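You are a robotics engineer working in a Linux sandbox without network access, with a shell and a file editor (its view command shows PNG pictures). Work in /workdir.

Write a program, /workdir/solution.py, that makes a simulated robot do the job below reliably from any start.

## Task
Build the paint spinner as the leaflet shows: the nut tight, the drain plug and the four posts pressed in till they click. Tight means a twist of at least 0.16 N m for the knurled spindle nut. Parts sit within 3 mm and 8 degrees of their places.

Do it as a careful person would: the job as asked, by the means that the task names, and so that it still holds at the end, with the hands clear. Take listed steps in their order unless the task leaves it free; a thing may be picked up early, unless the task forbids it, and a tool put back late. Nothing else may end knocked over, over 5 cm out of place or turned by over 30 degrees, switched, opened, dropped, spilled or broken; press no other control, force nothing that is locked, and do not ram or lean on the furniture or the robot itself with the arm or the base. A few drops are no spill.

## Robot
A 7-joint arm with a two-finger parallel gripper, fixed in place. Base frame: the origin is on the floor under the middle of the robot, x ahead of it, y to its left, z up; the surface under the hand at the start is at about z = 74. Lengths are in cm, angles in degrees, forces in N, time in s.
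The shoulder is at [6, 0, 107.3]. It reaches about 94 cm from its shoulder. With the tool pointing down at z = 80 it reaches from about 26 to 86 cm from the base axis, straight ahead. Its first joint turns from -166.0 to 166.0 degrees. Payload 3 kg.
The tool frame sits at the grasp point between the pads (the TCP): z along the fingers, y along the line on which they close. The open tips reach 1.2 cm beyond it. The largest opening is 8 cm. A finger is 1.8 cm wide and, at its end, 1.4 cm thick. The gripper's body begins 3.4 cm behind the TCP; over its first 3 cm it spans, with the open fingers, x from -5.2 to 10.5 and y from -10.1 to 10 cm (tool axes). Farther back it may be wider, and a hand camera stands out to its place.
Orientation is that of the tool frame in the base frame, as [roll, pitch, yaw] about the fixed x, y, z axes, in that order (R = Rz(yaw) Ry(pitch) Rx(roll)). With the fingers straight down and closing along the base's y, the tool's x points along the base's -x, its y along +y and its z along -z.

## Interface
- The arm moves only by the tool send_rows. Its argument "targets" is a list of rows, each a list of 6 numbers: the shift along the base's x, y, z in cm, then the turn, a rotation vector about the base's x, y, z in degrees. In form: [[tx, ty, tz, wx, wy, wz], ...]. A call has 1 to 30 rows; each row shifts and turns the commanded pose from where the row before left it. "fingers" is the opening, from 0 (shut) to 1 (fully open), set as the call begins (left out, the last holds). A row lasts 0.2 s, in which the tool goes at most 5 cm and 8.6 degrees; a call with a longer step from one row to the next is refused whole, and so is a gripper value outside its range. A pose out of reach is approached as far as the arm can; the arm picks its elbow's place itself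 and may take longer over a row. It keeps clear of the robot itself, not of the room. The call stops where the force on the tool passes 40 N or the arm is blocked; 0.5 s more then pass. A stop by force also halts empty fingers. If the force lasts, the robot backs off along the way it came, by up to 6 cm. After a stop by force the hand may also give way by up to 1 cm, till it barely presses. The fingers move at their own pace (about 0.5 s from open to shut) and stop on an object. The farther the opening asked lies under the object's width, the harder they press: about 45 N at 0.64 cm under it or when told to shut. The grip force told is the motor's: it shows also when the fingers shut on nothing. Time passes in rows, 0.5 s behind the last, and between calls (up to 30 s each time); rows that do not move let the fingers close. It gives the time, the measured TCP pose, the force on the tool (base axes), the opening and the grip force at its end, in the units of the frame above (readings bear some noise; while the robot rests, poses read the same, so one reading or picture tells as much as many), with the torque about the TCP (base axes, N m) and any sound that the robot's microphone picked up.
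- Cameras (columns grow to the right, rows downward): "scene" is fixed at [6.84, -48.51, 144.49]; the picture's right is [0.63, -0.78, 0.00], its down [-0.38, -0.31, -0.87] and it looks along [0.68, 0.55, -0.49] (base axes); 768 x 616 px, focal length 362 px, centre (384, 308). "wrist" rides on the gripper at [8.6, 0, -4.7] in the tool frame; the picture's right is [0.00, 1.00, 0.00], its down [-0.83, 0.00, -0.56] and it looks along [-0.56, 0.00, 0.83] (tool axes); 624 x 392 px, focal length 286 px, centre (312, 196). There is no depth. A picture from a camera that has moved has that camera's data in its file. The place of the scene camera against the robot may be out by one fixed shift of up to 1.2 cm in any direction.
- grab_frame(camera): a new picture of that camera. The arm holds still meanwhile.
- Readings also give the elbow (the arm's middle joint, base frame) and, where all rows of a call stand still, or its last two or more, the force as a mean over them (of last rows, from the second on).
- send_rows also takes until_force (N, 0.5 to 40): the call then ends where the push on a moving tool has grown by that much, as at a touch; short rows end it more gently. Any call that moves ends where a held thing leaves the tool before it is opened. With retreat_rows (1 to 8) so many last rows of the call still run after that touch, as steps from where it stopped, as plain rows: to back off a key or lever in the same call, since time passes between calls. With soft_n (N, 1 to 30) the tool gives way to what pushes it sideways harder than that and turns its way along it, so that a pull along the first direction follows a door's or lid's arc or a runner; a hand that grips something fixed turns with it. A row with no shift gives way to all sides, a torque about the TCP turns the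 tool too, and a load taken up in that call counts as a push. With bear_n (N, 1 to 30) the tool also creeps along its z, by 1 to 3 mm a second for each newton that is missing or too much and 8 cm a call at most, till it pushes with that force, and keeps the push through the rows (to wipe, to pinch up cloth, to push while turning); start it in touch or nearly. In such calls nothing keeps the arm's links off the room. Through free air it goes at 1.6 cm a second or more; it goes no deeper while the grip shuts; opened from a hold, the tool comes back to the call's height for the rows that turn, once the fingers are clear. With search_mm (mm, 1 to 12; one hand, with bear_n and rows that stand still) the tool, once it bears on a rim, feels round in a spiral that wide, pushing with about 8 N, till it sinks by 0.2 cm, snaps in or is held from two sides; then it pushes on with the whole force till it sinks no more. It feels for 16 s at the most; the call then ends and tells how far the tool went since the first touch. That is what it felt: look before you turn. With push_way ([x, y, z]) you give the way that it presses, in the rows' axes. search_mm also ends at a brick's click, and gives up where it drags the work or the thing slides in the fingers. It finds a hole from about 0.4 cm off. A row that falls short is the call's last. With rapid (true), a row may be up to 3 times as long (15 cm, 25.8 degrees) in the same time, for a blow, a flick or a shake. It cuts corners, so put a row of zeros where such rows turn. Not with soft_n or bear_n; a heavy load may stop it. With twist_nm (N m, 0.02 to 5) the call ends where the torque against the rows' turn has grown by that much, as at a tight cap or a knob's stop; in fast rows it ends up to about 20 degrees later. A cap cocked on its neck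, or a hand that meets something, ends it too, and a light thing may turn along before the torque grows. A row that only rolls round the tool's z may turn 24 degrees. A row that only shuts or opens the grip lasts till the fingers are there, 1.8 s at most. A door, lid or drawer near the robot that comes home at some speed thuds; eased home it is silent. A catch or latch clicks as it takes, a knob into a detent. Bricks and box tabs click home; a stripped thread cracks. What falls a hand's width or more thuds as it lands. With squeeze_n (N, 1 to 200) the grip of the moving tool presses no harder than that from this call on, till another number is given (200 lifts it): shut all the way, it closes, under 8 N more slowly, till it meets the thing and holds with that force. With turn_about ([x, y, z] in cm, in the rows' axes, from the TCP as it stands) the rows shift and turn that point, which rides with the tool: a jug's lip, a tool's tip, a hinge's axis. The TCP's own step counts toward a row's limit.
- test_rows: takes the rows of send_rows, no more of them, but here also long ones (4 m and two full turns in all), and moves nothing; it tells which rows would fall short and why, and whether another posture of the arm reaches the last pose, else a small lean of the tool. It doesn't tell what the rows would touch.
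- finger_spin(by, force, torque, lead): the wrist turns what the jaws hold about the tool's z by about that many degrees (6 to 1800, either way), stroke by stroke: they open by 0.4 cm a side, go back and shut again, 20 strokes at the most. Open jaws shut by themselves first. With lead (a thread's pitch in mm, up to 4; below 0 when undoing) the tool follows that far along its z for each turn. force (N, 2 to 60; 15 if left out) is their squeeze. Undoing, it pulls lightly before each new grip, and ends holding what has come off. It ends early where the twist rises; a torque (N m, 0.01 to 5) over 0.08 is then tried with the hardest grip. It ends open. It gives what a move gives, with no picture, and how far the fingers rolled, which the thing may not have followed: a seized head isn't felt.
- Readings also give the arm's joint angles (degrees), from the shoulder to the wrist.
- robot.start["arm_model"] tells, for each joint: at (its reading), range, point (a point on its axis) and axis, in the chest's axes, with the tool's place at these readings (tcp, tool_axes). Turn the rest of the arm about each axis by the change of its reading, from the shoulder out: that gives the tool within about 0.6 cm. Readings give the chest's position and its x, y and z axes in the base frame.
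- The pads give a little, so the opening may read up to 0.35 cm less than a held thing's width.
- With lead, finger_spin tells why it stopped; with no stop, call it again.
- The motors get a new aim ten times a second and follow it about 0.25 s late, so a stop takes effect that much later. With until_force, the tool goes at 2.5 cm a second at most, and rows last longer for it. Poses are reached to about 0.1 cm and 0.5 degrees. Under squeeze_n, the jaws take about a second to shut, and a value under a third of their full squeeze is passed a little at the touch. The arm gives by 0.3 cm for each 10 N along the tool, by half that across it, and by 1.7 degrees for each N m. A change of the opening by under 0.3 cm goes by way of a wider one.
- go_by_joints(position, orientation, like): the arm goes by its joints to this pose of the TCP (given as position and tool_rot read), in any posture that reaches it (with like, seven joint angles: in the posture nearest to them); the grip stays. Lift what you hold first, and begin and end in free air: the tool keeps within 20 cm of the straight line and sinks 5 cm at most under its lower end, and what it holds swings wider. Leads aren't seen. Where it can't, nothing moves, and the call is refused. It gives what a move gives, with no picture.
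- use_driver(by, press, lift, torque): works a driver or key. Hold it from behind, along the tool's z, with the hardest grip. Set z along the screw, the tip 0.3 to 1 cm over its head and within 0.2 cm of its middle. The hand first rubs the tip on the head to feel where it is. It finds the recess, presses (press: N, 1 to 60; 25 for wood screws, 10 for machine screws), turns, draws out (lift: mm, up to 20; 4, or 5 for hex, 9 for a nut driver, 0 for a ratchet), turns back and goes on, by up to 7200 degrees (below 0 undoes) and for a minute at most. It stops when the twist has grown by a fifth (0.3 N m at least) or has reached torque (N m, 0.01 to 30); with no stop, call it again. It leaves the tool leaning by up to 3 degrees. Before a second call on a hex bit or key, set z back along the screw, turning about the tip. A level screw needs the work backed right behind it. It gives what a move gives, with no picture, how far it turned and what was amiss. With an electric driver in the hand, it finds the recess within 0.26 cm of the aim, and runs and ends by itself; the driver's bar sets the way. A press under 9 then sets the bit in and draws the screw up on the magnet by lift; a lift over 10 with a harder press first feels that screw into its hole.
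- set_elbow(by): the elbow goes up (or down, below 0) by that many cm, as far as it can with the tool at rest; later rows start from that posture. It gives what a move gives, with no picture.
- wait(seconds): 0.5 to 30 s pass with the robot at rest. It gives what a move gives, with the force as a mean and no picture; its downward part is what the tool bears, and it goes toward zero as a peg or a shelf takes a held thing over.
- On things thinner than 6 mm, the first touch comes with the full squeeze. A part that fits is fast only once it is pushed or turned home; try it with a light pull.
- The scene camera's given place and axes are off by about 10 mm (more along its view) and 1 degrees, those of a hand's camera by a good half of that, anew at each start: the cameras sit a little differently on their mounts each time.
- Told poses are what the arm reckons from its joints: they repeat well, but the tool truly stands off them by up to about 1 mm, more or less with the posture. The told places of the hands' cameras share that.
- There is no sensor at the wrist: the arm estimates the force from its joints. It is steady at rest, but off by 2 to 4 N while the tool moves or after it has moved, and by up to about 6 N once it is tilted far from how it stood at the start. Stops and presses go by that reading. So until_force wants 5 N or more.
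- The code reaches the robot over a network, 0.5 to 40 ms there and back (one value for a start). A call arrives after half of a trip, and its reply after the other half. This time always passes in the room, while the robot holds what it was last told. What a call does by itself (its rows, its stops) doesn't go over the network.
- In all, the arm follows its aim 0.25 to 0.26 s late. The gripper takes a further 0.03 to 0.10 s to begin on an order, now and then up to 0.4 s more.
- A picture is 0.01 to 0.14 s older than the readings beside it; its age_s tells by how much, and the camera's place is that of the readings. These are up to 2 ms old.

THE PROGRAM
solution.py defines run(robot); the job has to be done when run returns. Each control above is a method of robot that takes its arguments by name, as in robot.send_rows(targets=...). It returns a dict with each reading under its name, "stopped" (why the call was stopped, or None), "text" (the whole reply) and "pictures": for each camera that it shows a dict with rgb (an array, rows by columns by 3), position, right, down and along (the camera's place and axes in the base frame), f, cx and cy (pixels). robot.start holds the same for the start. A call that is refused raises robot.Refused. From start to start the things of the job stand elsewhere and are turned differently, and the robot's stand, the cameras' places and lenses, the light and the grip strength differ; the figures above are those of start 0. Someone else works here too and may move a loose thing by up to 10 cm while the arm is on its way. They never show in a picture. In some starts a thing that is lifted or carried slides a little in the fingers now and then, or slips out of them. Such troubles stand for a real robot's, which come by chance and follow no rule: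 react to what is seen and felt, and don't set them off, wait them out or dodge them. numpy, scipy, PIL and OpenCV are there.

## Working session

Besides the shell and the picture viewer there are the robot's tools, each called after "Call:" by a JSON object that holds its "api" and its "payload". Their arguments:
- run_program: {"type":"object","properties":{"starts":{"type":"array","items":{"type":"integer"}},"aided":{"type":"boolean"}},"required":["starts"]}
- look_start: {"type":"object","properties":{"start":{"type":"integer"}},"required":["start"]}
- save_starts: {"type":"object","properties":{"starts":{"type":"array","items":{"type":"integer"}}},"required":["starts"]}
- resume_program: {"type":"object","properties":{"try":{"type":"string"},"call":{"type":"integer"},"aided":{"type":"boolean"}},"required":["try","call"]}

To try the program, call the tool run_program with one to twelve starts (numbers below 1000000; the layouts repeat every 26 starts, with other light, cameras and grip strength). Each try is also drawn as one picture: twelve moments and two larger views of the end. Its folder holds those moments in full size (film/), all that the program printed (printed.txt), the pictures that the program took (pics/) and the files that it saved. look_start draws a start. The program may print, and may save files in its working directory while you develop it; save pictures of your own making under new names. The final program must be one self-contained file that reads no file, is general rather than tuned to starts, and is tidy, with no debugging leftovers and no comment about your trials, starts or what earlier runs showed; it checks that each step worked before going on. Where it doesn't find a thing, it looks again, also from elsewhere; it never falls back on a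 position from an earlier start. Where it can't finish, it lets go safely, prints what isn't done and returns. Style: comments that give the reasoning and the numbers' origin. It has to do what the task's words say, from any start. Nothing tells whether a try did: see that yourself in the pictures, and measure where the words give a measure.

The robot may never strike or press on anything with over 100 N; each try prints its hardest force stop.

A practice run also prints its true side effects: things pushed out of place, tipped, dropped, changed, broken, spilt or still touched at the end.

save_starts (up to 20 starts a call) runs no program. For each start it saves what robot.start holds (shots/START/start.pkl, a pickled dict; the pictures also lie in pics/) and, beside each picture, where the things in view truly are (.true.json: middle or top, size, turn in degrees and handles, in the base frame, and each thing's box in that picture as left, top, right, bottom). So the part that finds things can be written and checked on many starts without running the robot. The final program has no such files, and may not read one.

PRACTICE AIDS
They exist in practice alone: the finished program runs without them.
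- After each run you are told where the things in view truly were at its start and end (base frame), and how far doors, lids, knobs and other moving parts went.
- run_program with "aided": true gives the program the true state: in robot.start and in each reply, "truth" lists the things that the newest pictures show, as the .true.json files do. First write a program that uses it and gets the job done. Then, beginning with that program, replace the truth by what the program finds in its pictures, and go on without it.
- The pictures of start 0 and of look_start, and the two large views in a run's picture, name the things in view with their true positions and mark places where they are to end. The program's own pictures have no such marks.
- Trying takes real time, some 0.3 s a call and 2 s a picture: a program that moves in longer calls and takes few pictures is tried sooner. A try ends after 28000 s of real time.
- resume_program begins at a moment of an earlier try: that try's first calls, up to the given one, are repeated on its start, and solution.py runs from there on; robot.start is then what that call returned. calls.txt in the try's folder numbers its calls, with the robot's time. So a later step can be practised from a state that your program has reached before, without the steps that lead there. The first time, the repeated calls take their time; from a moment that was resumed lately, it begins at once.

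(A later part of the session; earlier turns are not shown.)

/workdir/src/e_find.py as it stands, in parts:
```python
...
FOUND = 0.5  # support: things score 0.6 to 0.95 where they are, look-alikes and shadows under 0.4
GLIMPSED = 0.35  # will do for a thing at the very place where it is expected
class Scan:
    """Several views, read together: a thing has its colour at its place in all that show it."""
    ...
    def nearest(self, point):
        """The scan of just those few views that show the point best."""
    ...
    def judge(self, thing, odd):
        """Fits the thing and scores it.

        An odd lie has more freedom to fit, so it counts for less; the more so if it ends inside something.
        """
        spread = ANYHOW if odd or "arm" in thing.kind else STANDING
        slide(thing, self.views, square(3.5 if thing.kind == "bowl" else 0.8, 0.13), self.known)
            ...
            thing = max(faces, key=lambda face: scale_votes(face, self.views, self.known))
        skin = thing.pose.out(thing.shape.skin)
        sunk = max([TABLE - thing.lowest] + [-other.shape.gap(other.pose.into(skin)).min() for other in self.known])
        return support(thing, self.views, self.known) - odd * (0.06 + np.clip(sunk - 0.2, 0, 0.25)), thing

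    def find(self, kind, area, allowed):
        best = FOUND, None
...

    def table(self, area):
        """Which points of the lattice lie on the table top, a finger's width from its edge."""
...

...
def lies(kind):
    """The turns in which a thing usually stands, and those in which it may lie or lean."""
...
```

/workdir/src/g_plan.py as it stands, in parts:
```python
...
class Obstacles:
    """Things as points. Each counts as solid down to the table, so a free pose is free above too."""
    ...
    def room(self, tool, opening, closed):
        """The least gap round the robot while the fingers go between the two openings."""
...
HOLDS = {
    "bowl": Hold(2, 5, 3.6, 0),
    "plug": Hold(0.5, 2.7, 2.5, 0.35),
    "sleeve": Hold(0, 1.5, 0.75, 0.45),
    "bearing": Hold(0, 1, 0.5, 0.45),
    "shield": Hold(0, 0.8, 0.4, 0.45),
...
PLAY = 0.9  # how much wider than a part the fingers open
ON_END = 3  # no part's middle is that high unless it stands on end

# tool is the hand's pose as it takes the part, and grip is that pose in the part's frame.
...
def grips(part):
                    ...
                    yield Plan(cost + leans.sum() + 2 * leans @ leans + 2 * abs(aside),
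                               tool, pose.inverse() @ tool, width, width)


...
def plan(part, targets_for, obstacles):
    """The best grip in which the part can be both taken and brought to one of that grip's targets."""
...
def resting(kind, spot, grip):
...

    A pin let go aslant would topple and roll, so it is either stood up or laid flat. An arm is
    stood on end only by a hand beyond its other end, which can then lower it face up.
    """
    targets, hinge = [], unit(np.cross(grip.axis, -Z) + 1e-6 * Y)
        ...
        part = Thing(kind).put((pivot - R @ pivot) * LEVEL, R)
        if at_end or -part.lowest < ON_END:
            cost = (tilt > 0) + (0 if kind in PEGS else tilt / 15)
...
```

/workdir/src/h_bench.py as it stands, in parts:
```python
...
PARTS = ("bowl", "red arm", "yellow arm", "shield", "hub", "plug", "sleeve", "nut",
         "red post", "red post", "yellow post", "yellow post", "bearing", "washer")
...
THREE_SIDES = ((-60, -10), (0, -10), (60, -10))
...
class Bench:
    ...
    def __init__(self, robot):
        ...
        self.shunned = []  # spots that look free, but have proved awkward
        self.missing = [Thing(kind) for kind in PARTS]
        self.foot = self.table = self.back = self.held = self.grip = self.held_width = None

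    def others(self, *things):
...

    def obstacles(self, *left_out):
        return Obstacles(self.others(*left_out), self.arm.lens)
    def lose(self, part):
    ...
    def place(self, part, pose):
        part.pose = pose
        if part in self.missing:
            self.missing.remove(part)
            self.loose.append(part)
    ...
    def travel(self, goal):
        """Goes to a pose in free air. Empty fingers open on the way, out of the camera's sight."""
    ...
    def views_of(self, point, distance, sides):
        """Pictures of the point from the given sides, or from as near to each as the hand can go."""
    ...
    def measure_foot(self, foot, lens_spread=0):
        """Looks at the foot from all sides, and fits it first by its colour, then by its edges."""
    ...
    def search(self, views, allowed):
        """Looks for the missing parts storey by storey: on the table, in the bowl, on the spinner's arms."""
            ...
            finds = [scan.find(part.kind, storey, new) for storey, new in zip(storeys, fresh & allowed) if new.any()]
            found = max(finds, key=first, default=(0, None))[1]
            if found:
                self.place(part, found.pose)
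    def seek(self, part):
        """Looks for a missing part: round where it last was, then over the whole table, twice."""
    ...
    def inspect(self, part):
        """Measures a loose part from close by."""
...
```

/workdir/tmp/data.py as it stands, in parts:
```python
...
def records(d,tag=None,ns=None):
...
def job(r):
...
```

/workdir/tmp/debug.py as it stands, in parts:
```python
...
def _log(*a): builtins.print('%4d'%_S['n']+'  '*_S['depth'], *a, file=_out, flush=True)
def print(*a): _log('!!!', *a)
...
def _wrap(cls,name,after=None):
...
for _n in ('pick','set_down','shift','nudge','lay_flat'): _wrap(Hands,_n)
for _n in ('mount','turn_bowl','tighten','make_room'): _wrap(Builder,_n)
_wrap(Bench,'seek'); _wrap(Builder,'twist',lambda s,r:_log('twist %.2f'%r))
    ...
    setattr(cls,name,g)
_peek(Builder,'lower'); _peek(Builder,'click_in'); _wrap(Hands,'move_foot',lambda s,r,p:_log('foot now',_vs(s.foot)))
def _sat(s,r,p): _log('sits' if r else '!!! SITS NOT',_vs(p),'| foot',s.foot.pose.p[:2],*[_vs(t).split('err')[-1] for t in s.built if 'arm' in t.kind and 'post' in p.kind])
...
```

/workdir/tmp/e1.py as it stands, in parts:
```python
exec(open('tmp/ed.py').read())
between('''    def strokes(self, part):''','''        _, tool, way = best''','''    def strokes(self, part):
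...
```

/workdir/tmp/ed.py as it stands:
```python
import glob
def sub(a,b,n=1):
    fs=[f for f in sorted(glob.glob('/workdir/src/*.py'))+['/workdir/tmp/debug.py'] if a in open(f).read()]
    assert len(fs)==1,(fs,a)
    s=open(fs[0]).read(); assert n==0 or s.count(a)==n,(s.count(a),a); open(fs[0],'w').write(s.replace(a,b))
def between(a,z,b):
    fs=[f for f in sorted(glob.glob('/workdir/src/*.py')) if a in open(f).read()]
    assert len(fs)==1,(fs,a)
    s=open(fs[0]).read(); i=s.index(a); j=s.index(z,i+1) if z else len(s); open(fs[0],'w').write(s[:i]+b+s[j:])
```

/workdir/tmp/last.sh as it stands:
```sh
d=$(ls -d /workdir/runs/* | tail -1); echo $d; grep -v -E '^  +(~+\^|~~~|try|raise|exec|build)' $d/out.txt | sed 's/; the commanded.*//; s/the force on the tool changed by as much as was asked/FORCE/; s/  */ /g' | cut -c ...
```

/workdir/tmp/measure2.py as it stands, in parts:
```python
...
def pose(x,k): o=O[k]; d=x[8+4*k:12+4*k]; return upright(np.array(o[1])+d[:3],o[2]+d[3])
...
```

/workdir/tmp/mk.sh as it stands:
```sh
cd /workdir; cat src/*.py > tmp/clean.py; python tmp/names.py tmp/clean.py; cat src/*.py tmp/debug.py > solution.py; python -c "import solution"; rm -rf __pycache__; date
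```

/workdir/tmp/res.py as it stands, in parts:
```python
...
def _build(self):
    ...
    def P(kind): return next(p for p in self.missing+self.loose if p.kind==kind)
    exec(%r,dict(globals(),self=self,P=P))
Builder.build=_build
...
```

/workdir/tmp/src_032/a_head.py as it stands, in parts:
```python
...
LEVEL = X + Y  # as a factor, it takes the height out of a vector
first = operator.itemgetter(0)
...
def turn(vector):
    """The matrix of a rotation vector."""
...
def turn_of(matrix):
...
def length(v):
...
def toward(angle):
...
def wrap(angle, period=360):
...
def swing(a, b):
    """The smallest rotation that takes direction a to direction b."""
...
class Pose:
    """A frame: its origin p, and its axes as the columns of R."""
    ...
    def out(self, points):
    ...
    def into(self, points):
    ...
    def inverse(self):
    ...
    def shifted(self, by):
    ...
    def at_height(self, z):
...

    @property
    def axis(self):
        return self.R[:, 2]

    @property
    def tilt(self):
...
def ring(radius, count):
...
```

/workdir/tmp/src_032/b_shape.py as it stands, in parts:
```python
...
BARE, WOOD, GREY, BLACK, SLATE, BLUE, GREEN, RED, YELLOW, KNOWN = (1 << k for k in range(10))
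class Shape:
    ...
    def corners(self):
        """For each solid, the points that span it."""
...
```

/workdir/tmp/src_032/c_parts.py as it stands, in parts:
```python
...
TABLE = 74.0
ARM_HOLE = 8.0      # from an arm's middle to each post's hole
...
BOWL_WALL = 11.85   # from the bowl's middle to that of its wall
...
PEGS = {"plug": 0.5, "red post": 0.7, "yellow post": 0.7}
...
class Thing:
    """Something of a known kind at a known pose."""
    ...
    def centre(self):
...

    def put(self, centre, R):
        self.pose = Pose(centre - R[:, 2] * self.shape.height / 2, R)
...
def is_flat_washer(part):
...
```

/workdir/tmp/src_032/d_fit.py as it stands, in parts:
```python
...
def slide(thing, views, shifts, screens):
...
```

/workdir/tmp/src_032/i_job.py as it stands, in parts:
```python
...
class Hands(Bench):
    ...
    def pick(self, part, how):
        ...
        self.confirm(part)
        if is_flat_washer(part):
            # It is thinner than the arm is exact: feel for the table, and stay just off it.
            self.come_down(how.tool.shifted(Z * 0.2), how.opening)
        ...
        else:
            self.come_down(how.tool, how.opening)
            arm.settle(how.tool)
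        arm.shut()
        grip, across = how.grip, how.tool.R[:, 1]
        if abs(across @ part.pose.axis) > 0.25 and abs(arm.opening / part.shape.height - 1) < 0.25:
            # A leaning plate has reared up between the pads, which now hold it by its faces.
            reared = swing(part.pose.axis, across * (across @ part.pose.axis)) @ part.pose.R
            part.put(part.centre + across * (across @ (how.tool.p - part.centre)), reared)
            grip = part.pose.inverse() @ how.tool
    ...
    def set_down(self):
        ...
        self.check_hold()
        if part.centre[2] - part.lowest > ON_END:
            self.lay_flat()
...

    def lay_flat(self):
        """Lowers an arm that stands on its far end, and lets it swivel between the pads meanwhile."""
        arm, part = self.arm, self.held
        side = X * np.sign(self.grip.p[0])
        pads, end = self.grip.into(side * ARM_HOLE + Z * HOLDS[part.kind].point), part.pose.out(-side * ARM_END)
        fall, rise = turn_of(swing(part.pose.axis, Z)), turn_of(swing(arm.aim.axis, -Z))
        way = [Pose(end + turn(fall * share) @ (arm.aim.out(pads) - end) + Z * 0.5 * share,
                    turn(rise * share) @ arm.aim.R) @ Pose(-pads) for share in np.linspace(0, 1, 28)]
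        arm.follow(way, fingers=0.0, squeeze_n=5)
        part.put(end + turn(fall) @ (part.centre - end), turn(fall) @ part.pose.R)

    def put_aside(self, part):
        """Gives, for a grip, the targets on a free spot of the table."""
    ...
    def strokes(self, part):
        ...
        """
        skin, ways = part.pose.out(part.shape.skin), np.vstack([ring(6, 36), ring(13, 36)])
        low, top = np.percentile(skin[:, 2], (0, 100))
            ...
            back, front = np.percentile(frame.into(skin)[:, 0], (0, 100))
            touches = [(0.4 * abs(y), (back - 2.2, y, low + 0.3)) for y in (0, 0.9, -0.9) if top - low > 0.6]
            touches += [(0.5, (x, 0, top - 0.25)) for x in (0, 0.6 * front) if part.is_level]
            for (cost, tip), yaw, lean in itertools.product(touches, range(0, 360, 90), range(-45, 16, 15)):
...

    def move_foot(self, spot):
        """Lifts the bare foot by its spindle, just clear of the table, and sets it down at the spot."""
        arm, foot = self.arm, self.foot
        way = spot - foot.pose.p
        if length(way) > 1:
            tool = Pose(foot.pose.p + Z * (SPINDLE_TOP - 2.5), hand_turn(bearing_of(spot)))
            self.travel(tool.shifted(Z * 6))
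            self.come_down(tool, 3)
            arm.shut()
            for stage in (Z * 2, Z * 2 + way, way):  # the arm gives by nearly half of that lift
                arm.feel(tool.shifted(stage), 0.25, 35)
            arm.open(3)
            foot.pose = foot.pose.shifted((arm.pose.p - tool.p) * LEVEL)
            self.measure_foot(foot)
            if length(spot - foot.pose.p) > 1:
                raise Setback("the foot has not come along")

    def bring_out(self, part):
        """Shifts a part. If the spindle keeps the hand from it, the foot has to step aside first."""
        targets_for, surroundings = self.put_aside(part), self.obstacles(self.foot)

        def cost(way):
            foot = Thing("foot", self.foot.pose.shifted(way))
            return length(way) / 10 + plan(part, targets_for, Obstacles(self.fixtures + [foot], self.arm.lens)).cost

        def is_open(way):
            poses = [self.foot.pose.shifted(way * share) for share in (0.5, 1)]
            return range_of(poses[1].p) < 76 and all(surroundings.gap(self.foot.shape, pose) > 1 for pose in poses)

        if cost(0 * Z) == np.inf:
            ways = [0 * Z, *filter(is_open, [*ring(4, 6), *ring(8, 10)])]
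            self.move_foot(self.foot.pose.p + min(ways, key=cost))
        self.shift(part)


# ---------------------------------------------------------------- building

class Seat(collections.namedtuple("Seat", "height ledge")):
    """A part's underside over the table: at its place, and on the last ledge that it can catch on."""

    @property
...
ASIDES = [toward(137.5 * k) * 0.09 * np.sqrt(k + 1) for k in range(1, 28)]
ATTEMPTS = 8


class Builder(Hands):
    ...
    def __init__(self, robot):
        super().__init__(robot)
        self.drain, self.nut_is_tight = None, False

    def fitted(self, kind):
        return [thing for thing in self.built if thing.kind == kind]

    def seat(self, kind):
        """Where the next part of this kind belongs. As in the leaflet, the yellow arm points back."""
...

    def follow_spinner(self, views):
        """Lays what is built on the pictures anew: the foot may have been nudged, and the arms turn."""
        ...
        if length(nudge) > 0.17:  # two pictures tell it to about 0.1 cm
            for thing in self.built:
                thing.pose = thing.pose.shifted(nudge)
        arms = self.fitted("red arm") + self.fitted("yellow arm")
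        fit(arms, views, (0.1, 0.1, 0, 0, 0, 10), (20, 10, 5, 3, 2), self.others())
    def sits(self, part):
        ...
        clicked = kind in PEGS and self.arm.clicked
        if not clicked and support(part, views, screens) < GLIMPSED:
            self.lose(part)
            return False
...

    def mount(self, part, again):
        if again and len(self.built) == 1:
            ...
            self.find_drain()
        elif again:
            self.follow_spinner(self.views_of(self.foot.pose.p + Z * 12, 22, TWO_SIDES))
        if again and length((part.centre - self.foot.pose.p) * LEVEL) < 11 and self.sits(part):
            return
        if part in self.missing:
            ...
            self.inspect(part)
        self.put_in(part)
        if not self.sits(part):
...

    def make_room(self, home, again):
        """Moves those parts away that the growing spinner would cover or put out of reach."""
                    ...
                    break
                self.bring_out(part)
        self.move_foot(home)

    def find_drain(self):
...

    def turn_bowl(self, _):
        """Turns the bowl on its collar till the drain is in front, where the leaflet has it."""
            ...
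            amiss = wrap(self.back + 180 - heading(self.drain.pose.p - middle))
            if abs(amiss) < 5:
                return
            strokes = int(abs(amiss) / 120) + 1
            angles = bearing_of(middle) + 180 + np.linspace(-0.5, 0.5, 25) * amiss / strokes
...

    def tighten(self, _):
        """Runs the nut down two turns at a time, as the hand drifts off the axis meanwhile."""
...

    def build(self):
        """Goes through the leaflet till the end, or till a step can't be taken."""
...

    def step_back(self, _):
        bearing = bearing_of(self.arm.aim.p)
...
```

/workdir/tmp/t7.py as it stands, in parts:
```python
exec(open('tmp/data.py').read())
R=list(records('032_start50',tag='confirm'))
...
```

View /workdir/tmp/a.png

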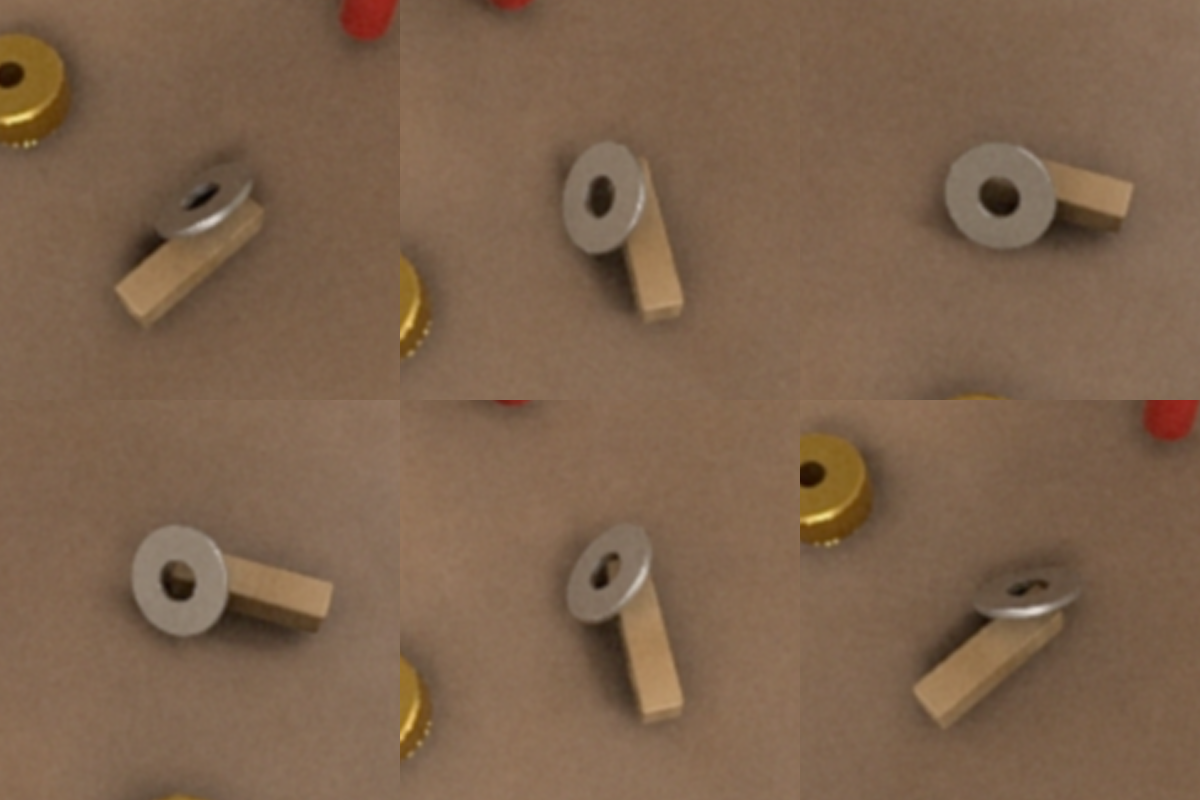

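```bash
cd /workdir && cat > tmp/e9.py <<'EOF'
exec(open('tmp/ed.py').read())
# thin washer on ledges
sub('''                               tool, pose.inverse() @ tool, width, width)''','''                               tool.shifted(Z * 0.2 * thin), pose.inverse() @ tool, width, width)''')
between('''        if is_flat_washer(part):
            # It is thinner''','''        arm.shut()
        grip, across''','''        self.come_down(how.tool, how.opening)
        if is_flat_washer(part):
            # It is thinner than the arm is exact: feel for what it lies on, and stay just off that.
            untouched = arm.feel(how.tool.shifted(-Z * 0.7), 0.04, 5)
            arm.settle(how.tool.at_height(arm.pose.p[2] + 0.05 + 0.5 * untouched), (0.1, 0.1, 0.035))
        else:
            arm.settle(how.tool)
''')
# shield pivot
sub('''ON_END = 3  # no part's middle is that high unless it stands on end
''','')
sub('''    def put(self, centre, R):''','''    @property
    def is_on_edge(self):
        return self.centre[2] - self.lowest > max(2.3, self.shape.height)

    def put(self, centre, R):''')
sub('''    A pin let go aslant would topple and roll, so it is either stood up or laid flat. An arm is
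    stood on end only by a hand beyond its other end, which can then lower it face up.
''','''    A pin let go aslant would topple and roll, so it is either stood up or laid flat. The shield, or
    an arm held by its end, may be stood on edge: the hand can then lay it over, face up.
''')
sub('''        if at_end or -part.lowest < ON_END:''','''        if at_end or not part.is_on_edge or kind == "shield" and tilt <= 100:''')
sub('''        if part.centre[2] - part.lowest > ON_END:''','''        if part.is_on_edge:''')
between('''    def lay_flat(self):''','''        arm.follow(way, fingers=0.0''','''    def lay_flat(self):
        """Lays a part over that stands on edge, and lets it swivel between the pads meanwhile."""
        arm, part = self.arm, self.held
        pads = self.grip.into(X * ARM_HOLE * round(self.grip.p[0] / ARM_HOLE) + Z * HOLDS[part.kind].point)
        rim = part.pose.out(np.split(part.shape.corners[0], 2)[0])
        end = rim[rim[:, 2] < rim[:, 2].min() + 0.5].mean(0)
        fall, rise = turn_of(swing(part.pose.axis, Z)), turn_of(swing(arm.aim.axis, -Z))
        # At first it is pressed down, so that its edge can't skid; at last the fingertips need room.
        lifts = np.interp(range(28), (0, 3, 14, 27), (0, -0.3, -0.45, 0.5))
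        way = [Pose(end + turn(fall * share) @ (arm.aim.out(pads) - end) + Z * lift, turn(rise * share) @ arm.aim.R)
               @ Pose(-pads) for share, lift in zip(np.linspace(0, 1, 28), lifts)]
''')
# search by edges
sub('''    def table(self, area):''','''    def trace(self, kind, places):
        """Finds a thing at one of the places by its edges alone, as it takes for grey on grey."""
        near, best = self.nearest(places.mean(0)), (FOUND, None)
        shifts = (places[:, None] + square(0.14, 0.133)).reshape(-1, 3) - places.mean(0)
        for R in itertools.chain(*lies(kind)):
            thing = Thing(kind).put(places.mean(0), R)
            if near.views and abs(wrap(thing.pose.tilt, 90)) < 1:
                thing.pose.p[2] += thing.centre[2] - thing.lowest
                slide(thing, near.views, shifts, [])
                best = max(best, near.judge(thing, thing.pose.tilt > 1), key=first)
            if best[0] > 0.7:
                break
        return best

    def table(self, area):''')
sub('''            found = max(finds, key=first, default=(0, None))[1]
''','''            if part.shape.colour == GREY and self.fitted("bowl"):
                finds += [scan.trace(part.kind, storey[new]) for storey, new in zip(storeys[1:], fresh[1:]) if new.any()]
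            found = max(finds, key=first, default=(0, None))[1]
''')
sub('''    def fitted(self, kind):
        return [thing for thing in self.built if thing.kind == kind]

''','')
sub('''    def obstacles(self, *left_out):''','''    def fitted(self, kind):
        return [thing for thing in self.built if thing.kind == kind]

    def obstacles(self, *left_out):''')
EOF
python tmp/e9.py; cat > tmp/t6.py <<'EOF'
exec(open('tmp/data.py').read())
rs=list(records('032_start44',tag='seek',ns=range(404,490))); r=rs[-1]; j=job(r); print([q.n for q in rs],[t.kind for t in j.missing])
for q in rs: q.view.lens=r.lens
_j=Scan.judge
def judge(s,t,o):
    x=_j(s,t,o)
    if x[0]>.35: print('  %.2f'%x[0],x[1].kind,x[1].centre,round(x[1].pose.tilt))
    return x
Scan.judge=judge
for vs in (rs[:3],rs[3:17]):
    t0=time.time(); j.search([q.view for q in vs],j.table); print(time.time()-t0,[t.kind for t in j.missing],j.loose[-1].kind,j.loose[-1].centre,j.loose[-1].pose.tilt)
    part=j.loose[-1]; how=plan(part,j.put_aside(part),j.obstacles(part)); print(how.cost,how.tool and (how.tool.p,how.tool.R[:,1]))
    j.lose(part)
j.missing=[Thing('hub')]
t0=time.time(); j.search([q.view for q in rs[:3]],j.table); print(time.time()-t0)
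import resource; print(resource.getrusage(0).ru_maxrss/1e3)
EOF
OMP_NUM_THREADS=1 python tmp/t6.py
```

```text
[407, 409, 411, 416, 418, 420, 422, 424, 427, 429, 431, 433, 435, 437, 439, 442, 444, 447, 449, 451, 453, 455, 458, 460, 462, 465, 467, 469, 471, 473, 476, 478, 481, 483, 486] ['washer']
  0.53 washer [49.85 -6.98 74.9 ] 40
  0.60 washer [49.37 -7.03 74.91] 38
  0.50 washer [49.8  -7.   74.91] 42
  0.42 washer [48.96 -4.63 74.88] 38
  0.44 washer [48.61 -2.87 75.35] 68
  0.39 washer [60.03 17.35 76.54] 0
  0.42 washer [59.94 18.09 76.55] 177
  0.41 washer [58.35 12.59 77.35] 94
  0.64 washer [59.19 11.61 77.51] 92
  0.48 washer [62.18  8.48 77.68] 92
  0.62 washer [61.77 26.94 77.7 ] 89
  0.42 washer [58.33 21.99 78.05] 87
  0.81 washer [56.99 18.85 78.13] 87
  0.93 washer [69.05 15.01 86.5 ] 0
6.633595705032349 [] washer [69.05 15.01 86.5 ] 0.0
1.1561192652943146 (array([69.05, 15.01, 87.79]), array([-1.,  0.,  0.]))
  0.36 washer [69.28  6.64 76.54] 0
  0.58 washer [70.31 18.74 77.85] 96
  0.71 washer [69.9  19.67 77.52] 90
  0.91 washer [69.05 14.99 86.5 ] 0
6.083118200302124 [] washer [69.05 14.99 86.5 ] 0.0
1.1561192652943146 (array([69.05, 14.99, 87.79]), array([-1.,  0.,  0.]))
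  0.37 hub [59.17 17.71 78.  ] 0
  0.39 hub [59.14 17.7  78.  ] 0
  0.37 hub [59.55 17.89 78.  ] 0
  0.37 hub [58.91 17.33 78.31] 89
  0.35 hub [62.26  7.98 78.4 ] 89
31.8624107837677
577.808
```

```bash
cd /workdir && cat > tmp/e9.py <<'EOF'
exec(open('tmp/ed.py').read())
sub('''            if near.views and abs(wrap(thing.pose.tilt, 90)) < 1:''','''            if near.views and abs(wrap(thing.pose.tilt, 180 if kind == "washer" else 90)) < 1:''')
between('''        skin = thing.pose.out(thing.shape.skin)
        sunk''','''    def find(self''','''        return support(thing, self.views, self.known) - (self.doubt(thing) if odd else 0), thing

    def doubt(self, thing):
        """An odd lie fits more freely, and counts for less; much less if it is inside something, or leans on air."""
        skin = thing.pose.out(thing.shape.skin)
        gap = min(other.shape.gap(other.pose.into(skin)).min() for other in self.known)
        unpropped = abs(wrap(thing.pose.tilt, 90)) > 12 and gap > 0.5
        return 0.06 + np.clip(max(-gap, TABLE - thing.lowest) - 0.2, 0.2 * unpropped, 0.25)

''')
sub('''        """Fits the thing and scores it.

        An odd lie has more freedom to fit, so it counts for less; the more so if it ends inside something.
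        """
''','''        """Fits the thing, in its usual lie or in an odd one, and scores it."""
''')
# strokes
sub('''np.vstack([ring(6, 36), ring(13, 36)])''','''np.vstack([ring(3.5, 12), ring(6, 36), ring(13, 36)])''')
sub('''            touches = [(0.4 * abs(y), (back - 2.2, y, low + 0.3)) for y in (0, 0.9, -0.9) if top - low > 0.6]
''','''            touches = [(abs(y) + 0.1 * (z - low), (back - 2.2, y, z))
                       for y in (0, 0.9, -0.9) for z in (low + 0.3, top - 0.5) if top - low > 0.7]
''')
# foot moves
between('''    def move_foot(self, spot):''','''# ---------------------------------------------------------------- building''','''
''')
sub('''    def make_room(self, home, again):''','''    def move_foot(self, spot):
        """Drags the foot, with all that is on it, to the spot by the end of its spindle."""
        arm, foot = self.arm, self.foot
        for _ in range(4):
            way = spot - foot.pose.p
            if length(way) < 0.3:
                return
            tool = Pose(foot.pose.p + Z * (SPINDLE_TOP - 0.1), hand_turn(bearing_of(spot)))
            self.travel(tool.shifted(Z * 4))
            self.come_down(tool, 4.5)
            self.nut_is_tight = False  # if it is on, it is what the fingers hold
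            arm.shut()
            arm.feel(tool.shifted(way), 0.25, 25)
            arm.open(4.5)
            self.shift_spinner((arm.pose.p - tool.p) * LEVEL)
            self.measure_spinner()
        raise Setback("the foot has not come along")

    def stands(self):
        """The spots near its home to which the spinner can be dragged."""
        surroundings, foot = self.obstacles(*self.built), self.foot
        return [spot for spot in self.home + np.vstack([ring(4, 6), ring(8, 10)]) if range_of(spot) < 76 and all(
            surroundings.gap(thing.shape, thing.pose.shifted((spot - foot.pose.p) * share)) > 0.3
            for thing in self.built[:2] for share in (0.5, 1))]

    def bring_out(self, part):
        """Shifts a part. If the spinner keeps the hand from it, the spinner steps aside first."""
        targets_for = self.put_aside(part)

        def cost(spot):
            moved = [Thing(thing.kind, thing.pose.shifted(spot - self.foot.pose.p)) for thing in self.built]
            return plan(part, targets_for, Obstacles(self.fixtures + moved, self.arm.lens)).cost

        if cost(self.foot.pose.p) == np.inf:
            # Where no spot will do, the farthest still makes room for a nudge.
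            spots = sorted(self.stands(), key=lambda spot: -length(spot - part.centre))
            self.move_foot(min(spots, key=cost, default=self.home))
        self.shift(part)

    def fish_out(self, part):
        """Gets a part out of the bowl. The arms bar the hand from there, and have to come off again."""
        while self.built[-1].kind in REMOVABLE:
            self.loose.append(self.built.pop())
            self.shift(self.loose[-1])
        self.shift(part)

    def make_room(self, again):''')
sub('''        if again:
            self.measure_foot(self.foot)
        for part in list(self.missing):''','''        home = self.home
        for part in list(self.missing):''')
sub('''                self.bring_out(part)
        self.move_foot(home)
''','''                if again:
                    self.inspect(part)
                self.bring_out(part)
''')
sub('''            for thing in self.built:
                thing.pose = thing.pose.shifted(nudge)
''','''            self.shift_spinner(nudge)
''')
sub('''    def follow_spinner(self, views):''','''    def shift_spinner(self, way):
        for thing in filter(None, [*self.built, self.drain]):
            thing.pose = thing.pose.shifted(way)

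    def measure_spinner(self):
        if self.fitted("bowl"):
            self.follow_spinner(self.views_of(self.foot.pose.p + Z * 12, 22, THREE_SIDES))
        else:
            self.measure_foot(self.foot)

    def follow_spinner(self, views):''')
between('''    def mount(self, part, again):''','''        self.put_in(part)''','''    def from_spindle(self, part):
        return length((part.centre - self.foot.pose.p) * LEVEL)

    def mount(self, part, again):
        if again and part.kind == "plug" and not self.arm.clicked:
            self.find_drain()
        if again and self.from_spindle(part) < 11 and self.sits(part):
            return
        if part in self.missing:
            if self.vain_searches > 1 and self.stands():  # it may have rolled under the bowl
                self.move_foot(max(self.stands(), key=lambda spot: length(spot - self.foot.pose.p)))
            self.seek(part)
        if again or part.pose.tilt > 3:
            self.inspect(part)
        in_bowl = self.from_spindle(part) < BOWL_WALL and 2.1 < part.lowest - TABLE < 4
        if in_bowl and self.built[-1].kind in REMOVABLE:
            self.fish_out(part)
            return
        if again and self.from_spindle(part) < 20 and part.lowest < TABLE + 2.1:
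            if not plan(part, self.put_aside(part), self.obstacles(part)).tool:
                self.bring_out(part)
''')
sub('''ATTEMPTS = 8
''','''REMOVABLE = ("red arm", "yellow arm", "washer")
ATTEMPTS = 8
''')
between('''    def build(self):''','''    def step_back''','''    def advance(self, again):
        """Takes the first of the leaflet's steps that is still to do."""
        if again:
            self.measure_spinner()
        if self.fitted("bowl") and not self.bowl_is_turned:
            self.turn_bowl()
        elif self.fitted("nut") and not self.nut_is_tight:
            self.tighten()
        else:
            kind = ORDER[len(self.built) - 1]
            self.mount(next(part for part in self.missing + self.loose if part.kind == kind), again)

    def build(self):
        """Goes through the leaflet till the end, or till a step can't be taken."""
        if not self.insist(self.survey):
            return
        self.home = self.foot.pose.p
        self.insist(self.make_room)
        for _ in range(2 * len(ORDER)):
            if length(self.foot.pose.p - self.home) > 1:
                self.insist(lambda _: self.move_foot(self.home))
            if not self.undone() or not self.insist(self.advance):
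                return

''')
sub('''        self.drain, self.nut_is_tight = None, False''','''        self.home = self.drain = None
        self.bowl_is_turned = self.nut_is_tight = False''')
sub('def turn_bowl(self, _):','def turn_bowl(self):')
sub('def tighten(self, _):','def tighten(self):')
sub('''            if abs(amiss) < 5:
                return''','''            if abs(amiss) < 5:
                self.bowl_is_turned = True
                return''')
sub('''        if part in self.missing:
            raise Setback(f"the {part.kind} is not to be seen")''','''        self.vain_searches = self.vain_searches + 1 if part in self.missing else 0
        if part in self.missing:
            raise Setback(f"the {part.kind} is not to be seen")''')
sub('''        self.missing = [Thing(kind) for kind in PARTS]
''','''        self.missing, self.vain_searches = [Thing(kind) for kind in PARTS], 0
''')
sub("_wrap(Hands,'move_foot'","_wrap(Builder,'move_foot'")
sub("for _n in ('mount','turn_bowl','tighten','make_room')","for _n in ('mount','turn_bowl','tighten','make_room','fish_out','bring_out')")
EOF
python tmp/e9.py; sh tmp/mk.sh
```

```text
undefined: [] unused: []
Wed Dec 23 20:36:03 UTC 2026
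```

```bash
cd /workdir && cat > tmp/e9.py <<'EOF'
exec(open('tmp/ed.py').read())
between('''    def mount(self, part, again):''','''        self.put_in(part)''','''    def locate(self, part):
        if part in self.missing:
            if self.vain_searches > 1 and self.stands():  # it may have rolled under the bowl
                self.move_foot(max(self.stands(), key=lambda spot: length(spot - self.foot.pose.p)))
            self.seek(part)
        self.inspect(part)

    def mount(self, part, again):
        if again and part.kind == "plug" and not self.arm.clicked:
            self.find_drain()
        if again and length((part.centre - self.seat(part.kind).p) * LEVEL) < 3 and self.sits(part):
            return
        if again or part in self.missing or part.pose.tilt > 3:
            self.locate(part)
        over_floor = part.lowest - TABLE - SEATS["bowl"].height
        if self.built[-1].kind in REMOVABLE and self.from_spindle(part) < BOWL_WALL and 0 < over_floor < 2:
            self.fallen = part
            return
        if again and self.from_spindle(part) < 20 and over_floor < 0:
            if not plan(part, self.put_aside(part), self.obstacles(part)).tool:
                self.bring_out(part)
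''')
between('''    def fish_out(self, part):''','''    def make_room''','''    def fish_out(self, part):
        """Gets a part out of the bowl. The arms bar the hand from there, and have to come off again."""
        while self.built[-1].kind in REMOVABLE:
            self.loose.append(self.built.pop())
        for other in sorted(self.loose + self.missing, key=lambda other: -other.centre[2]):
            if other is part or self.from_spindle(other) < BOWL_WALL:
                if other is part or other in self.missing:
                    self.locate(other)
                self.shift(other)
        self.fallen = None

''')
sub('''        else:
            kind = ORDER[len(self.built) - 1]
            self.mount(next(part for part in self.missing + self.loose if part.kind == kind), again)
''','''        elif self.fallen:
            self.fish_out(self.fallen)
        else:
            parts = [part for part in self.missing + self.loose if part.kind == ORDER[len(self.built) - 1]]
            self.mount(min(parts, key=self.from_spindle), again)
''')
sub('self.home = self.drain = None','self.home = self.drain = self.fallen = None')
EOF
python tmp/e9.py; python - <<'EOF'
s=open('/workdir/tmp/res.py').read()
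s=s.replace('''    exec(%r,dict(globals(),self=self,P=P))''','''    self.home=self.foot.pose.p; self.bowl_is_turned=len(self.built)>2; self.nut_is_tight=len(self.built)>10
    def go(n,again=1):
        for k in range(n):
            if length(self.foot.pose.p - self.home) > 1: self.insist(lambda _: self.move_foot(self.home))
            if not self.undone() or not self.insist(lambda a: self.advance(a+(again and not k))): return
    def drop(kind,r,az,h=17,lean=0):
        part=P(kind); self.pick(part,plan(part,self.put_aside(part),self.obstacles(part)))
        p=self.home+toward(self.back+az)*r+Z*h
        self.travel(Pose(p,turn(Y*lean)@self.arm.aim.R)); self.arm.open(8); self.held=None; self.lose(part); _log('!!! DROPPED',kind,p)
    exec(%r,dict(globals(),self=self,P=P,go=go,drop=drop))''')
open('/workdir/tmp/res.py','w').write(s)
EOF
python tmp/res.py 032_start44 409 'go(2)'; grep -E "mount|tighten" runs/032_start50/out.txt
```

```text
undefined: [] unused: []
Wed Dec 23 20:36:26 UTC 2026
  70 mount bowl 0
 130 mount plug 0
 155 mount sleeve 0
 181 mount bearing 0
 209 mount shield 0
 236 mount hub 0
 267 mount red arm 0
 290 mount yellow arm 0
 318 mount washer 0
 349 mount nut 0
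 375 tighten 0
 419 mount red post 0
 448 mount red post 0
 476 mount yellow post 0
 504 mount yellow post 0
```

Call:
{"api": "resume_program", "payload": {"try": "032_start44", "call": 409, "aided": true}}

```text
start 44: the program ran to its end; ended at 739 s after 41 calls; force stops 0; side effects: none; picture: runs/033_start44/film.png
truly, at the start (base frame, cm): splash bowl middle [62.7, 45.8, 76.5], turned 147.0 degrees; spacer sleeve middle [81.7, -3.2, 74.7], turned -138.0 degrees; ball bearing middle [72.1, -38.7, 74.5], turned -151.0 degrees; paint shield middle [55.1, -10.9, 74.6], turned 168.0 degrees; spinner hub middle [49.0, 17.4, 75.6], turned 28.0 degrees; wide washer middle [78.7, -24.8, 74.1], turned -110.0 degrees; red spinner arm middle [67.0, -4.1, 75.8], turned 3.0 degrees; yellow spinner arm middle [71.0, -11.4, 75.8], turned 4.0 degrees; drain plug middle [55.3, 21.8, 75.3], turned -132.0 degrees; red canvas post middle [80.6, -17.8, 76.0], turned 152.0 degrees; red canvas post middle [75.6, 5.0, 74.7], turned -179.0 degrees; yellow canvas post middle [55.9, 4.9, 75.6], turned 148.0 degrees; yellow canvas post middle [86.6, 7.9, 75.6], turned 80.0 degrees; knurled spindle nut middle [61.9, 4.3, 74.7], turned -42.0 degrees
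truly, at the end (base frame, cm): splash bowl middle [69.0, 18.0, 78.5], turned -89.0 degrees; spacer sleeve middle [69.0, 18.0, 80.9], turned 176.0 degrees; paint shield middle [69.0, 18.0, 83.3], turned -173.0 degrees; spinner hub middle [69.0, 18.0, 85.6], turned -2.0 degrees; wide washer middle [69.1, 15.0, 86.5], turned -124.0 degrees; red spinner arm middle [69.0, 17.9, 86.0], turned 88.0 degrees; yellow spinner arm middle [69.0, 18.0, 86.8], turned -2.0 degrees; drain plug middle [59.6, 17.8, 77.3], turned 68.0 degrees; red canvas post middle [80.6, -17.8, 76.0], turned 152.0 degrees; red canvas post middle [58.3, -22.2, 74.7], turned 70.0 degrees; yellow canvas post middle [55.9, 4.9, 75.6], turned 148.0 degrees; yellow canvas post middle [64.3, -33.0, 75.6], turned 60.0 degrees; knurled spindle nut middle [69.0, 18.0, 89.0], turned -113.0 degrees; cast spinner foot middle [69.0, 18.0, 81.4], turned -90.0 degrees
```

```bash
cd /workdir && sh tmp/last.sh | head -70
```

```text
/workdir/runs/033_start44
 7 mount washer 1
 13 sits support 0.35 washer true [69.1, 15.0, 86.5] err [0.13 2.96 0.75] tilt 0/0
 13 sits washer true [69.1, 15.0, 86.5] err [-0.1 2.97 0.8 ] tilt 0/0 | foot [69. 17.97]
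 13 mount nut 0
 13 pick nut cost 1.2 lean 15/15 play 1.8 at [61.96 4.16 75.54]
 18 confirm support 0.77 nut true [61.9, 4.3, 74.7] err [ 0.02 -0.05 0. ] tilt 0/0
 31 grip: held nut true [69.0, 18.0, 90.1] err [ 0.01 -0.02 0.11] tilt 0/0
 32 ~ send_rows [68.9, 17.96, 89.9] F [1.1, -0.6, 0.8] w 2.66 stopped in row 7: FORCE
 39 sits support 0.77 nut true [69.0, 18.0, 89.0] err [ 0. -0.02 -0.02] tilt 0/0
 39 sits nut true [69.0, 18.0, 89.0] err [ 0. -0.03 0. ] tilt 0/0 | foot [69. 17.97]
 41 !!! Not done: red post not in place, red post not in place, yellow post not in place, yellow post not in place, nut not tight.
 41 END clock 739.0 cpu 7 pictures 9
```

```bash
cd /workdir && cat > tmp/sup.py <<'EOF'
import glob,re,sys,collections,numpy as np
S=collections.defaultdict(list)
for d in sorted(glob.glob('/workdir/runs/'+sys.argv[1]+'/out.txt')):
    for l in open(d):
        m=re.search(r'(\w+) support ([\d.]+) ([a-z ]+?) (true|\[)',l)
        if m and m[1] in sys.argv[2:]:
            e=re.search(r'err \[([^]]*)\]',l)
            if not e or np.linalg.norm([float(x) for x in e[1].split()])<1: S[m[1],m[3]].append(float(m[2]))
for k,v in sorted(S.items()): print(k,len(v),sorted(v)[:6],np.median(v))
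EOF
python tmp/sup.py '0[23][23]*' sits confirm find_drain find_foot
```

```text
('confirm', 'bearing') 29 [0.86, 0.88, 0.89, 0.91, 0.91, 0.92] 0.93
('confirm', 'bowl') 27 [0.77, 0.77, 0.79, 0.81, 0.81, 0.83] 0.91
('confirm', 'hub') 24 [0.82, 0.83, 0.83, 0.83, 0.83, 0.84] 0.85
('confirm', 'nut') 26 [0.76, 0.77, 0.77, 0.77, 0.77, 0.78] 0.815
('confirm', 'plug') 29 [0.78, 0.81, 0.82, 0.83, 0.83, 0.83] 0.91
('confirm', 'red arm') 33 [0.84, 0.84, 0.85, 0.85, 0.86, 0.87] 0.89
('confirm', 'red post') 74 [0.53, 0.7, 0.72, 0.75, 0.77, 0.78] 0.91
('confirm', 'shield') 49 [0.58, 0.59, 0.64, 0.64, 0.66, 0.66] 0.9
('confirm', 'sleeve') 32 [0.65, 0.81, 0.86, 0.88, 0.88, 0.91] 0.925
('confirm', 'washer') 35 [0.0, 0.02, 0.06, 0.12, 0.16, 0.2] 0.96
('confirm', 'yellow arm') 32 [0.51, 0.79, 0.85, 0.87, 0.87, 0.88] 0.91
('confirm', 'yellow post') 52 [0.76, 0.77, 0.77, 0.78, 0.79, 0.79] 0.885
('find_drain', 'drain') 57 [0.61, 0.79, 0.82, 0.85, 0.87, 0.89] 0.94
('find_foot', 'foot') 29 [0.78, 0.85, 0.85, 0.86, 0.86, 0.87] 0.89
('sits', 'bearing') 29 [0.79, 0.81, 0.81, 0.83, 0.84, 0.84] 0.89
('sits', 'bowl') 29 [0.86, 0.87, 0.88, 0.9, 0.9, 0.91] 0.92
('sits', 'hub') 27 [0.74, 0.77, 0.77, 0.78, 0.79, 0.79] 0.83
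('sits', 'nut') 25 [0.77, 0.77, 0.8, 0.81, 0.83, 0.84] 0.85
('sits', 'red arm') 27 [0.72, 0.73, 0.74, 0.76, 0.76, 0.76] 0.82
('sits', 'shield') 27 [0.76, 0.78, 0.78, 0.78, 0.78, 0.79] 0.81
('sits', 'sleeve') 29 [0.74, 0.77, 0.77, 0.78, 0.78, 0.79] 0.81
('sits', 'washer') 24 [0.81, 0.82, 0.85, 0.86, 0.88, 0.89] 0.915
('sits', 'yellow arm') 26 [0.83, 0.83, 0.85, 0.86, 0.86, 0.86] 0.89
```

```bash
cd /workdir && cat > tmp/t8.py <<'EOF'
exec(open('tmp/data.py').read())
S=collections.defaultdict(list)
for d in sorted(glob.glob('/workdir/runs/032*')):
    G=collections.defaultdict(list)
    for r in records(d,tag='sits'): G[len(r.built)].append(r)
    for n,rs in G.items():
        if n+1 not in G or n>=10: continue
        rs=rs[-2:]; j=job(G[n+1][0]); kind=ORDER[n]
        if kind in PEGS: continue
        for q in rs: q.view.lens=rs[0].lens
        views=[q.view for q in rs]; part=[t for t in j.loose if t.kind==kind][0]; part.pose=j.seat(kind); screens=j.others(part)
        slide(part, views, np.outer(np.arange(-0.2, SPINDLE_TOP - SEATS[kind].height + 0.2, 0.05), Z), screens)
        fit([part], views, (0.3, 0.3, 0.2, 0, 0, 10), (5, 3, 2), screens)
        S[kind].append(round(float(support(part,views,screens)),2))
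for k,v in S.items(): print(k,sorted(v))
EOF
OMP_NUM_THREADS=1 python tmp/t8.py
```

```text
sleeve [0.0, 0.0, 0.0, 0.0, 0.0, 0.0, 0.01, 0.01, 0.01, 0.01, 0.01, 0.02]
bearing [0.38, 0.39, 0.42, 0.43, 0.44, 0.45, 0.45, 0.47, 0.47, 0.49, 0.5, 0.52]
shield [0.0, 0.0, 0.0, 0.0, 0.0, 0.0, 0.0, 0.0, 0.0, 0.0, 0.0]
hub [0.0, 0.01, 0.02, 0.02, 0.03, 0.03, 0.03, 0.03, 0.05, 0.06, 0.06]
red arm [0.0, 0.0, 0.0, 0.0, 0.0, 0.0, 0.0, 0.0, 0.0, 0.0, 0.01]
yellow arm [0.0, 0.0, 0.0, 0.0, 0.0, 0.0, 0.0, 0.0, 0.0, 0.0, 0.0]
washer [0.3, 0.33, 0.45, 0.45, 0.46, 0.51, 0.53, 0.54, 0.54, 0.54, 0.54]
nut [0.08, 0.08, 0.09, 0.09, 0.09, 0.1, 0.1, 0.11, 0.12, 0.12]
```

```bash
cd /workdir && cat > tmp/e9.py <<'EOF'
exec(open('tmp/ed.py').read())
sub('''        if not clicked and support(part, views, screens) < GLIMPSED:
''','''        # The empty seats of the grey rings score up to 0.55, the rings on them 0.8 and more.
        if not clicked and support(part, views, screens) < (0.66 if kind in ("bearing", "washer") else GLIMPSED):
''')
EOF
python tmp/e9.py; python tmp/res.py 032_start44 409 'go(1)'
```

```text
undefined: [] unused: []
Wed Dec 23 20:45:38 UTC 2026
```

Call:
{"api": "resume_program", "payload": {"try": "032_start44", "call": 409, "aided": true}}

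```text
start 44: the program ran to its end; ended at 756 s after 58 calls; force stops 0; side effects: none; picture: runs/034_start44/film.png
truly, at the start (base frame, cm): splash bowl middle [62.7, 45.8, 76.5], turned 147.0 degrees; spacer sleeve middle [81.7, -3.2, 74.7], turned -138.0 degrees; ball bearing middle [72.1, -38.7, 74.5], turned -151.0 degrees; paint shield middle [55.1, -10.9, 74.6], turned 168.0 degrees; spinner hub middle [49.0, 17.4, 75.6], turned 28.0 degrees; wide washer middle [78.7, -24.8, 74.1], turned -110.0 degrees; red spinner arm middle [67.0, -4.1, 75.8], turned 3.0 degrees; yellow spinner arm middle [71.0, -11.4, 75.8], turned 4.0 degrees; drain plug middle [55.3, 21.8, 75.3], turned -132.0 degrees; red canvas post middle [80.6, -17.8, 76.0], turned 152.0 degrees; red canvas post middle [75.6, 5.0, 74.7], turned -179.0 degrees; yellow canvas post middle [55.9, 4.9, 75.6], turned 148.0 degrees; yellow canvas post middle [86.6, 7.9, 75.6], turned 80.0 degrees; knurled spindle nut middle [61.9, 4.3, 74.7], turned -42.0 degrees
truly, at the end (base frame, cm): splash bowl middle [69.0, 18.0, 78.5], turned -89.0 degrees; spacer sleeve middle [69.0, 18.0, 80.9], turned 176.0 degrees; paint shield middle [69.0, 18.0, 83.3], turned -173.0 degrees; spinner hub middle [69.0, 18.0, 85.6], turned -2.0 degrees; wide washer middle [69.0, 18.0, 87.3], turned 155.0 degrees; red spinner arm middle [69.0, 17.9, 86.0], turned 88.0 degrees; yellow spinner arm middle [69.0, 18.0, 86.8], turned -2.0 degrees; drain plug middle [59.6, 17.8, 77.3], turned 68.0 degrees; red canvas post middle [80.6, -17.8, 76.0], turned 152.0 degrees; red canvas post middle [58.3, -22.2, 74.7], turned 70.0 degrees; yellow canvas post middle [55.9, 4.9, 75.6], turned 148.0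 degrees; yellow canvas post middle [64.3, -33.0, 75.6], turned 60.0 degrees; knurled spindle nut middle [61.9, 4.3, 74.7], turned -42.0 degrees; cast spinner foot middle [69.0, 18.0, 81.4], turned -90.0 degrees
```

```bash
cd /workdir && sh tmp/last.sh | head -50; python tmp/res.py 032_start50 355 'drop("nut",6,150); go(6)'
```

```text
/workdir/runs/034_start44
 7 mount washer 1
 13 sits support 0.34 washer true [69.1, 15.0, 86.5] err [0.1 3.01 0.94] tilt 0/0
 13 !!! SITS NOT washer true [69.1, 15.0, 86.5] err [0.1 3.01 0.94] tilt 0/0 | foot [69. 17.97]
 13 seek washer
 27 inspected washer true [69.1, 15.0, 86.5] err [-0.05 0. -0. ] tilt 0/0
 27 pick washer cost 1.2 lean 0/0 play 1.8 at [69.05 15. 87.79]
 32 confirm support 0.92 washer true [69.1, 15.0, 86.5] err [-0.04 0. -0. ] tilt 0/0
 47 grip: held washer true [69.1, 18.0, 89.6] err [-0.08 0.02 0.03] tilt 0/0
 56 sits support 0.88 washer true [69.0, 18.0, 87.3] err [-0.02 -0.02 -0.05] tilt 0/0
 56 sits washer true [69.0, 18.0, 87.3] err [ 0. -0.03 0. ] tilt 0/0 | foot [69. 17.97]
 58 !!! Not done: nut not in place, red post not in place, red post not in place, yellow post not in place, yellow post not in place, nut not tight.
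 58 END clock 756.0 cpu 7 pictures 15
undefined: [] unused: []
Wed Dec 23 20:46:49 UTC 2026
```

Call:
{"api": "resume_program", "payload": {"try": "032_start50", "call": 349, "aided": true}}

```text
start 50: the program ran to its end; ended at 1090 s after 326 calls; force stops 0; side effects: none; picture: runs/035_start50/film.png
truly, at the start (base frame, cm): splash bowl middle [56.4, 59.6, 76.5], turned 120.0 degrees; spacer sleeve middle [82.2, -10.3, 74.7], turned 91.0 degrees; ball bearing middle [44.8, 0.2, 74.5], turned -149.0 degrees; paint shield middle [53.8, -10.8, 74.6], turned 157.0 degrees; spinner hub middle [71.9, -3.1, 75.6], turned -103.0 degrees; wide washer middle [74.4, -12.2, 74.1], turned -109.0 degrees; red spinner arm middle [69.2, 10.2, 75.8], turned 3.0 degrees; yellow spinner arm middle [69.5, 4.1, 75.8], turned -8.0 degrees; drain plug middle [53.4, 10.6, 75.3], turned -143.0 degrees; red canvas post middle [46.8, 27.0, 76.0], turned 128.0 degrees; red canvas post middle [52.4, 27.0, 76.0], turned -16.0 degrees; yellow canvas post middle [43.1, 27.3, 75.6], turned -83.0 degrees; yellow canvas post middle [81.3, 11.9, 75.6], turned 67.0 degrees; knurled spindle nut middle [82.7, -2.2, 74.7], turned -53.0 degrees
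truly, at the end (base frame, cm): splash bowl middle [69.1, 32.9, 78.5], turned -92.0 degrees; spacer sleeve middle [69.0, 33.0, 80.9], turned 124.0 degrees; paint shield middle [69.0, 33.0, 83.3], turned -173.0 degrees; spinner hub middle [69.0, 32.9, 85.6], turned -180.0 degrees; wide washer middle [69.0, 33.0, 87.3], turned -165.0 degrees; red spinner arm middle [69.0, 32.9, 86.0], turned 90.0 degrees; yellow spinner arm middle [69.0, 33.0, 86.8], turned 0.0 degrees; drain plug middle [59.7, 33.3, 77.3], turned -143.0 degrees; red canvas post middle [46.8, 27.0, 76.0], turned 128.0 degrees; red canvas post middle [52.4, 27.0, 76.0], turned -16.0 degrees; yellow canvas post middle [43.1, 27.3, 75.6], turned -83.0 degrees; yellow canvas post middle [81.3, 11.9, 75.6], turned 67.0 degrees; knurled spindle nut middle [69.0, 33.0, 89.0], turned 146.0 degrees; cast spinner foot middle [69.0, 33.0, 81.4], turned -90.0 degrees
```

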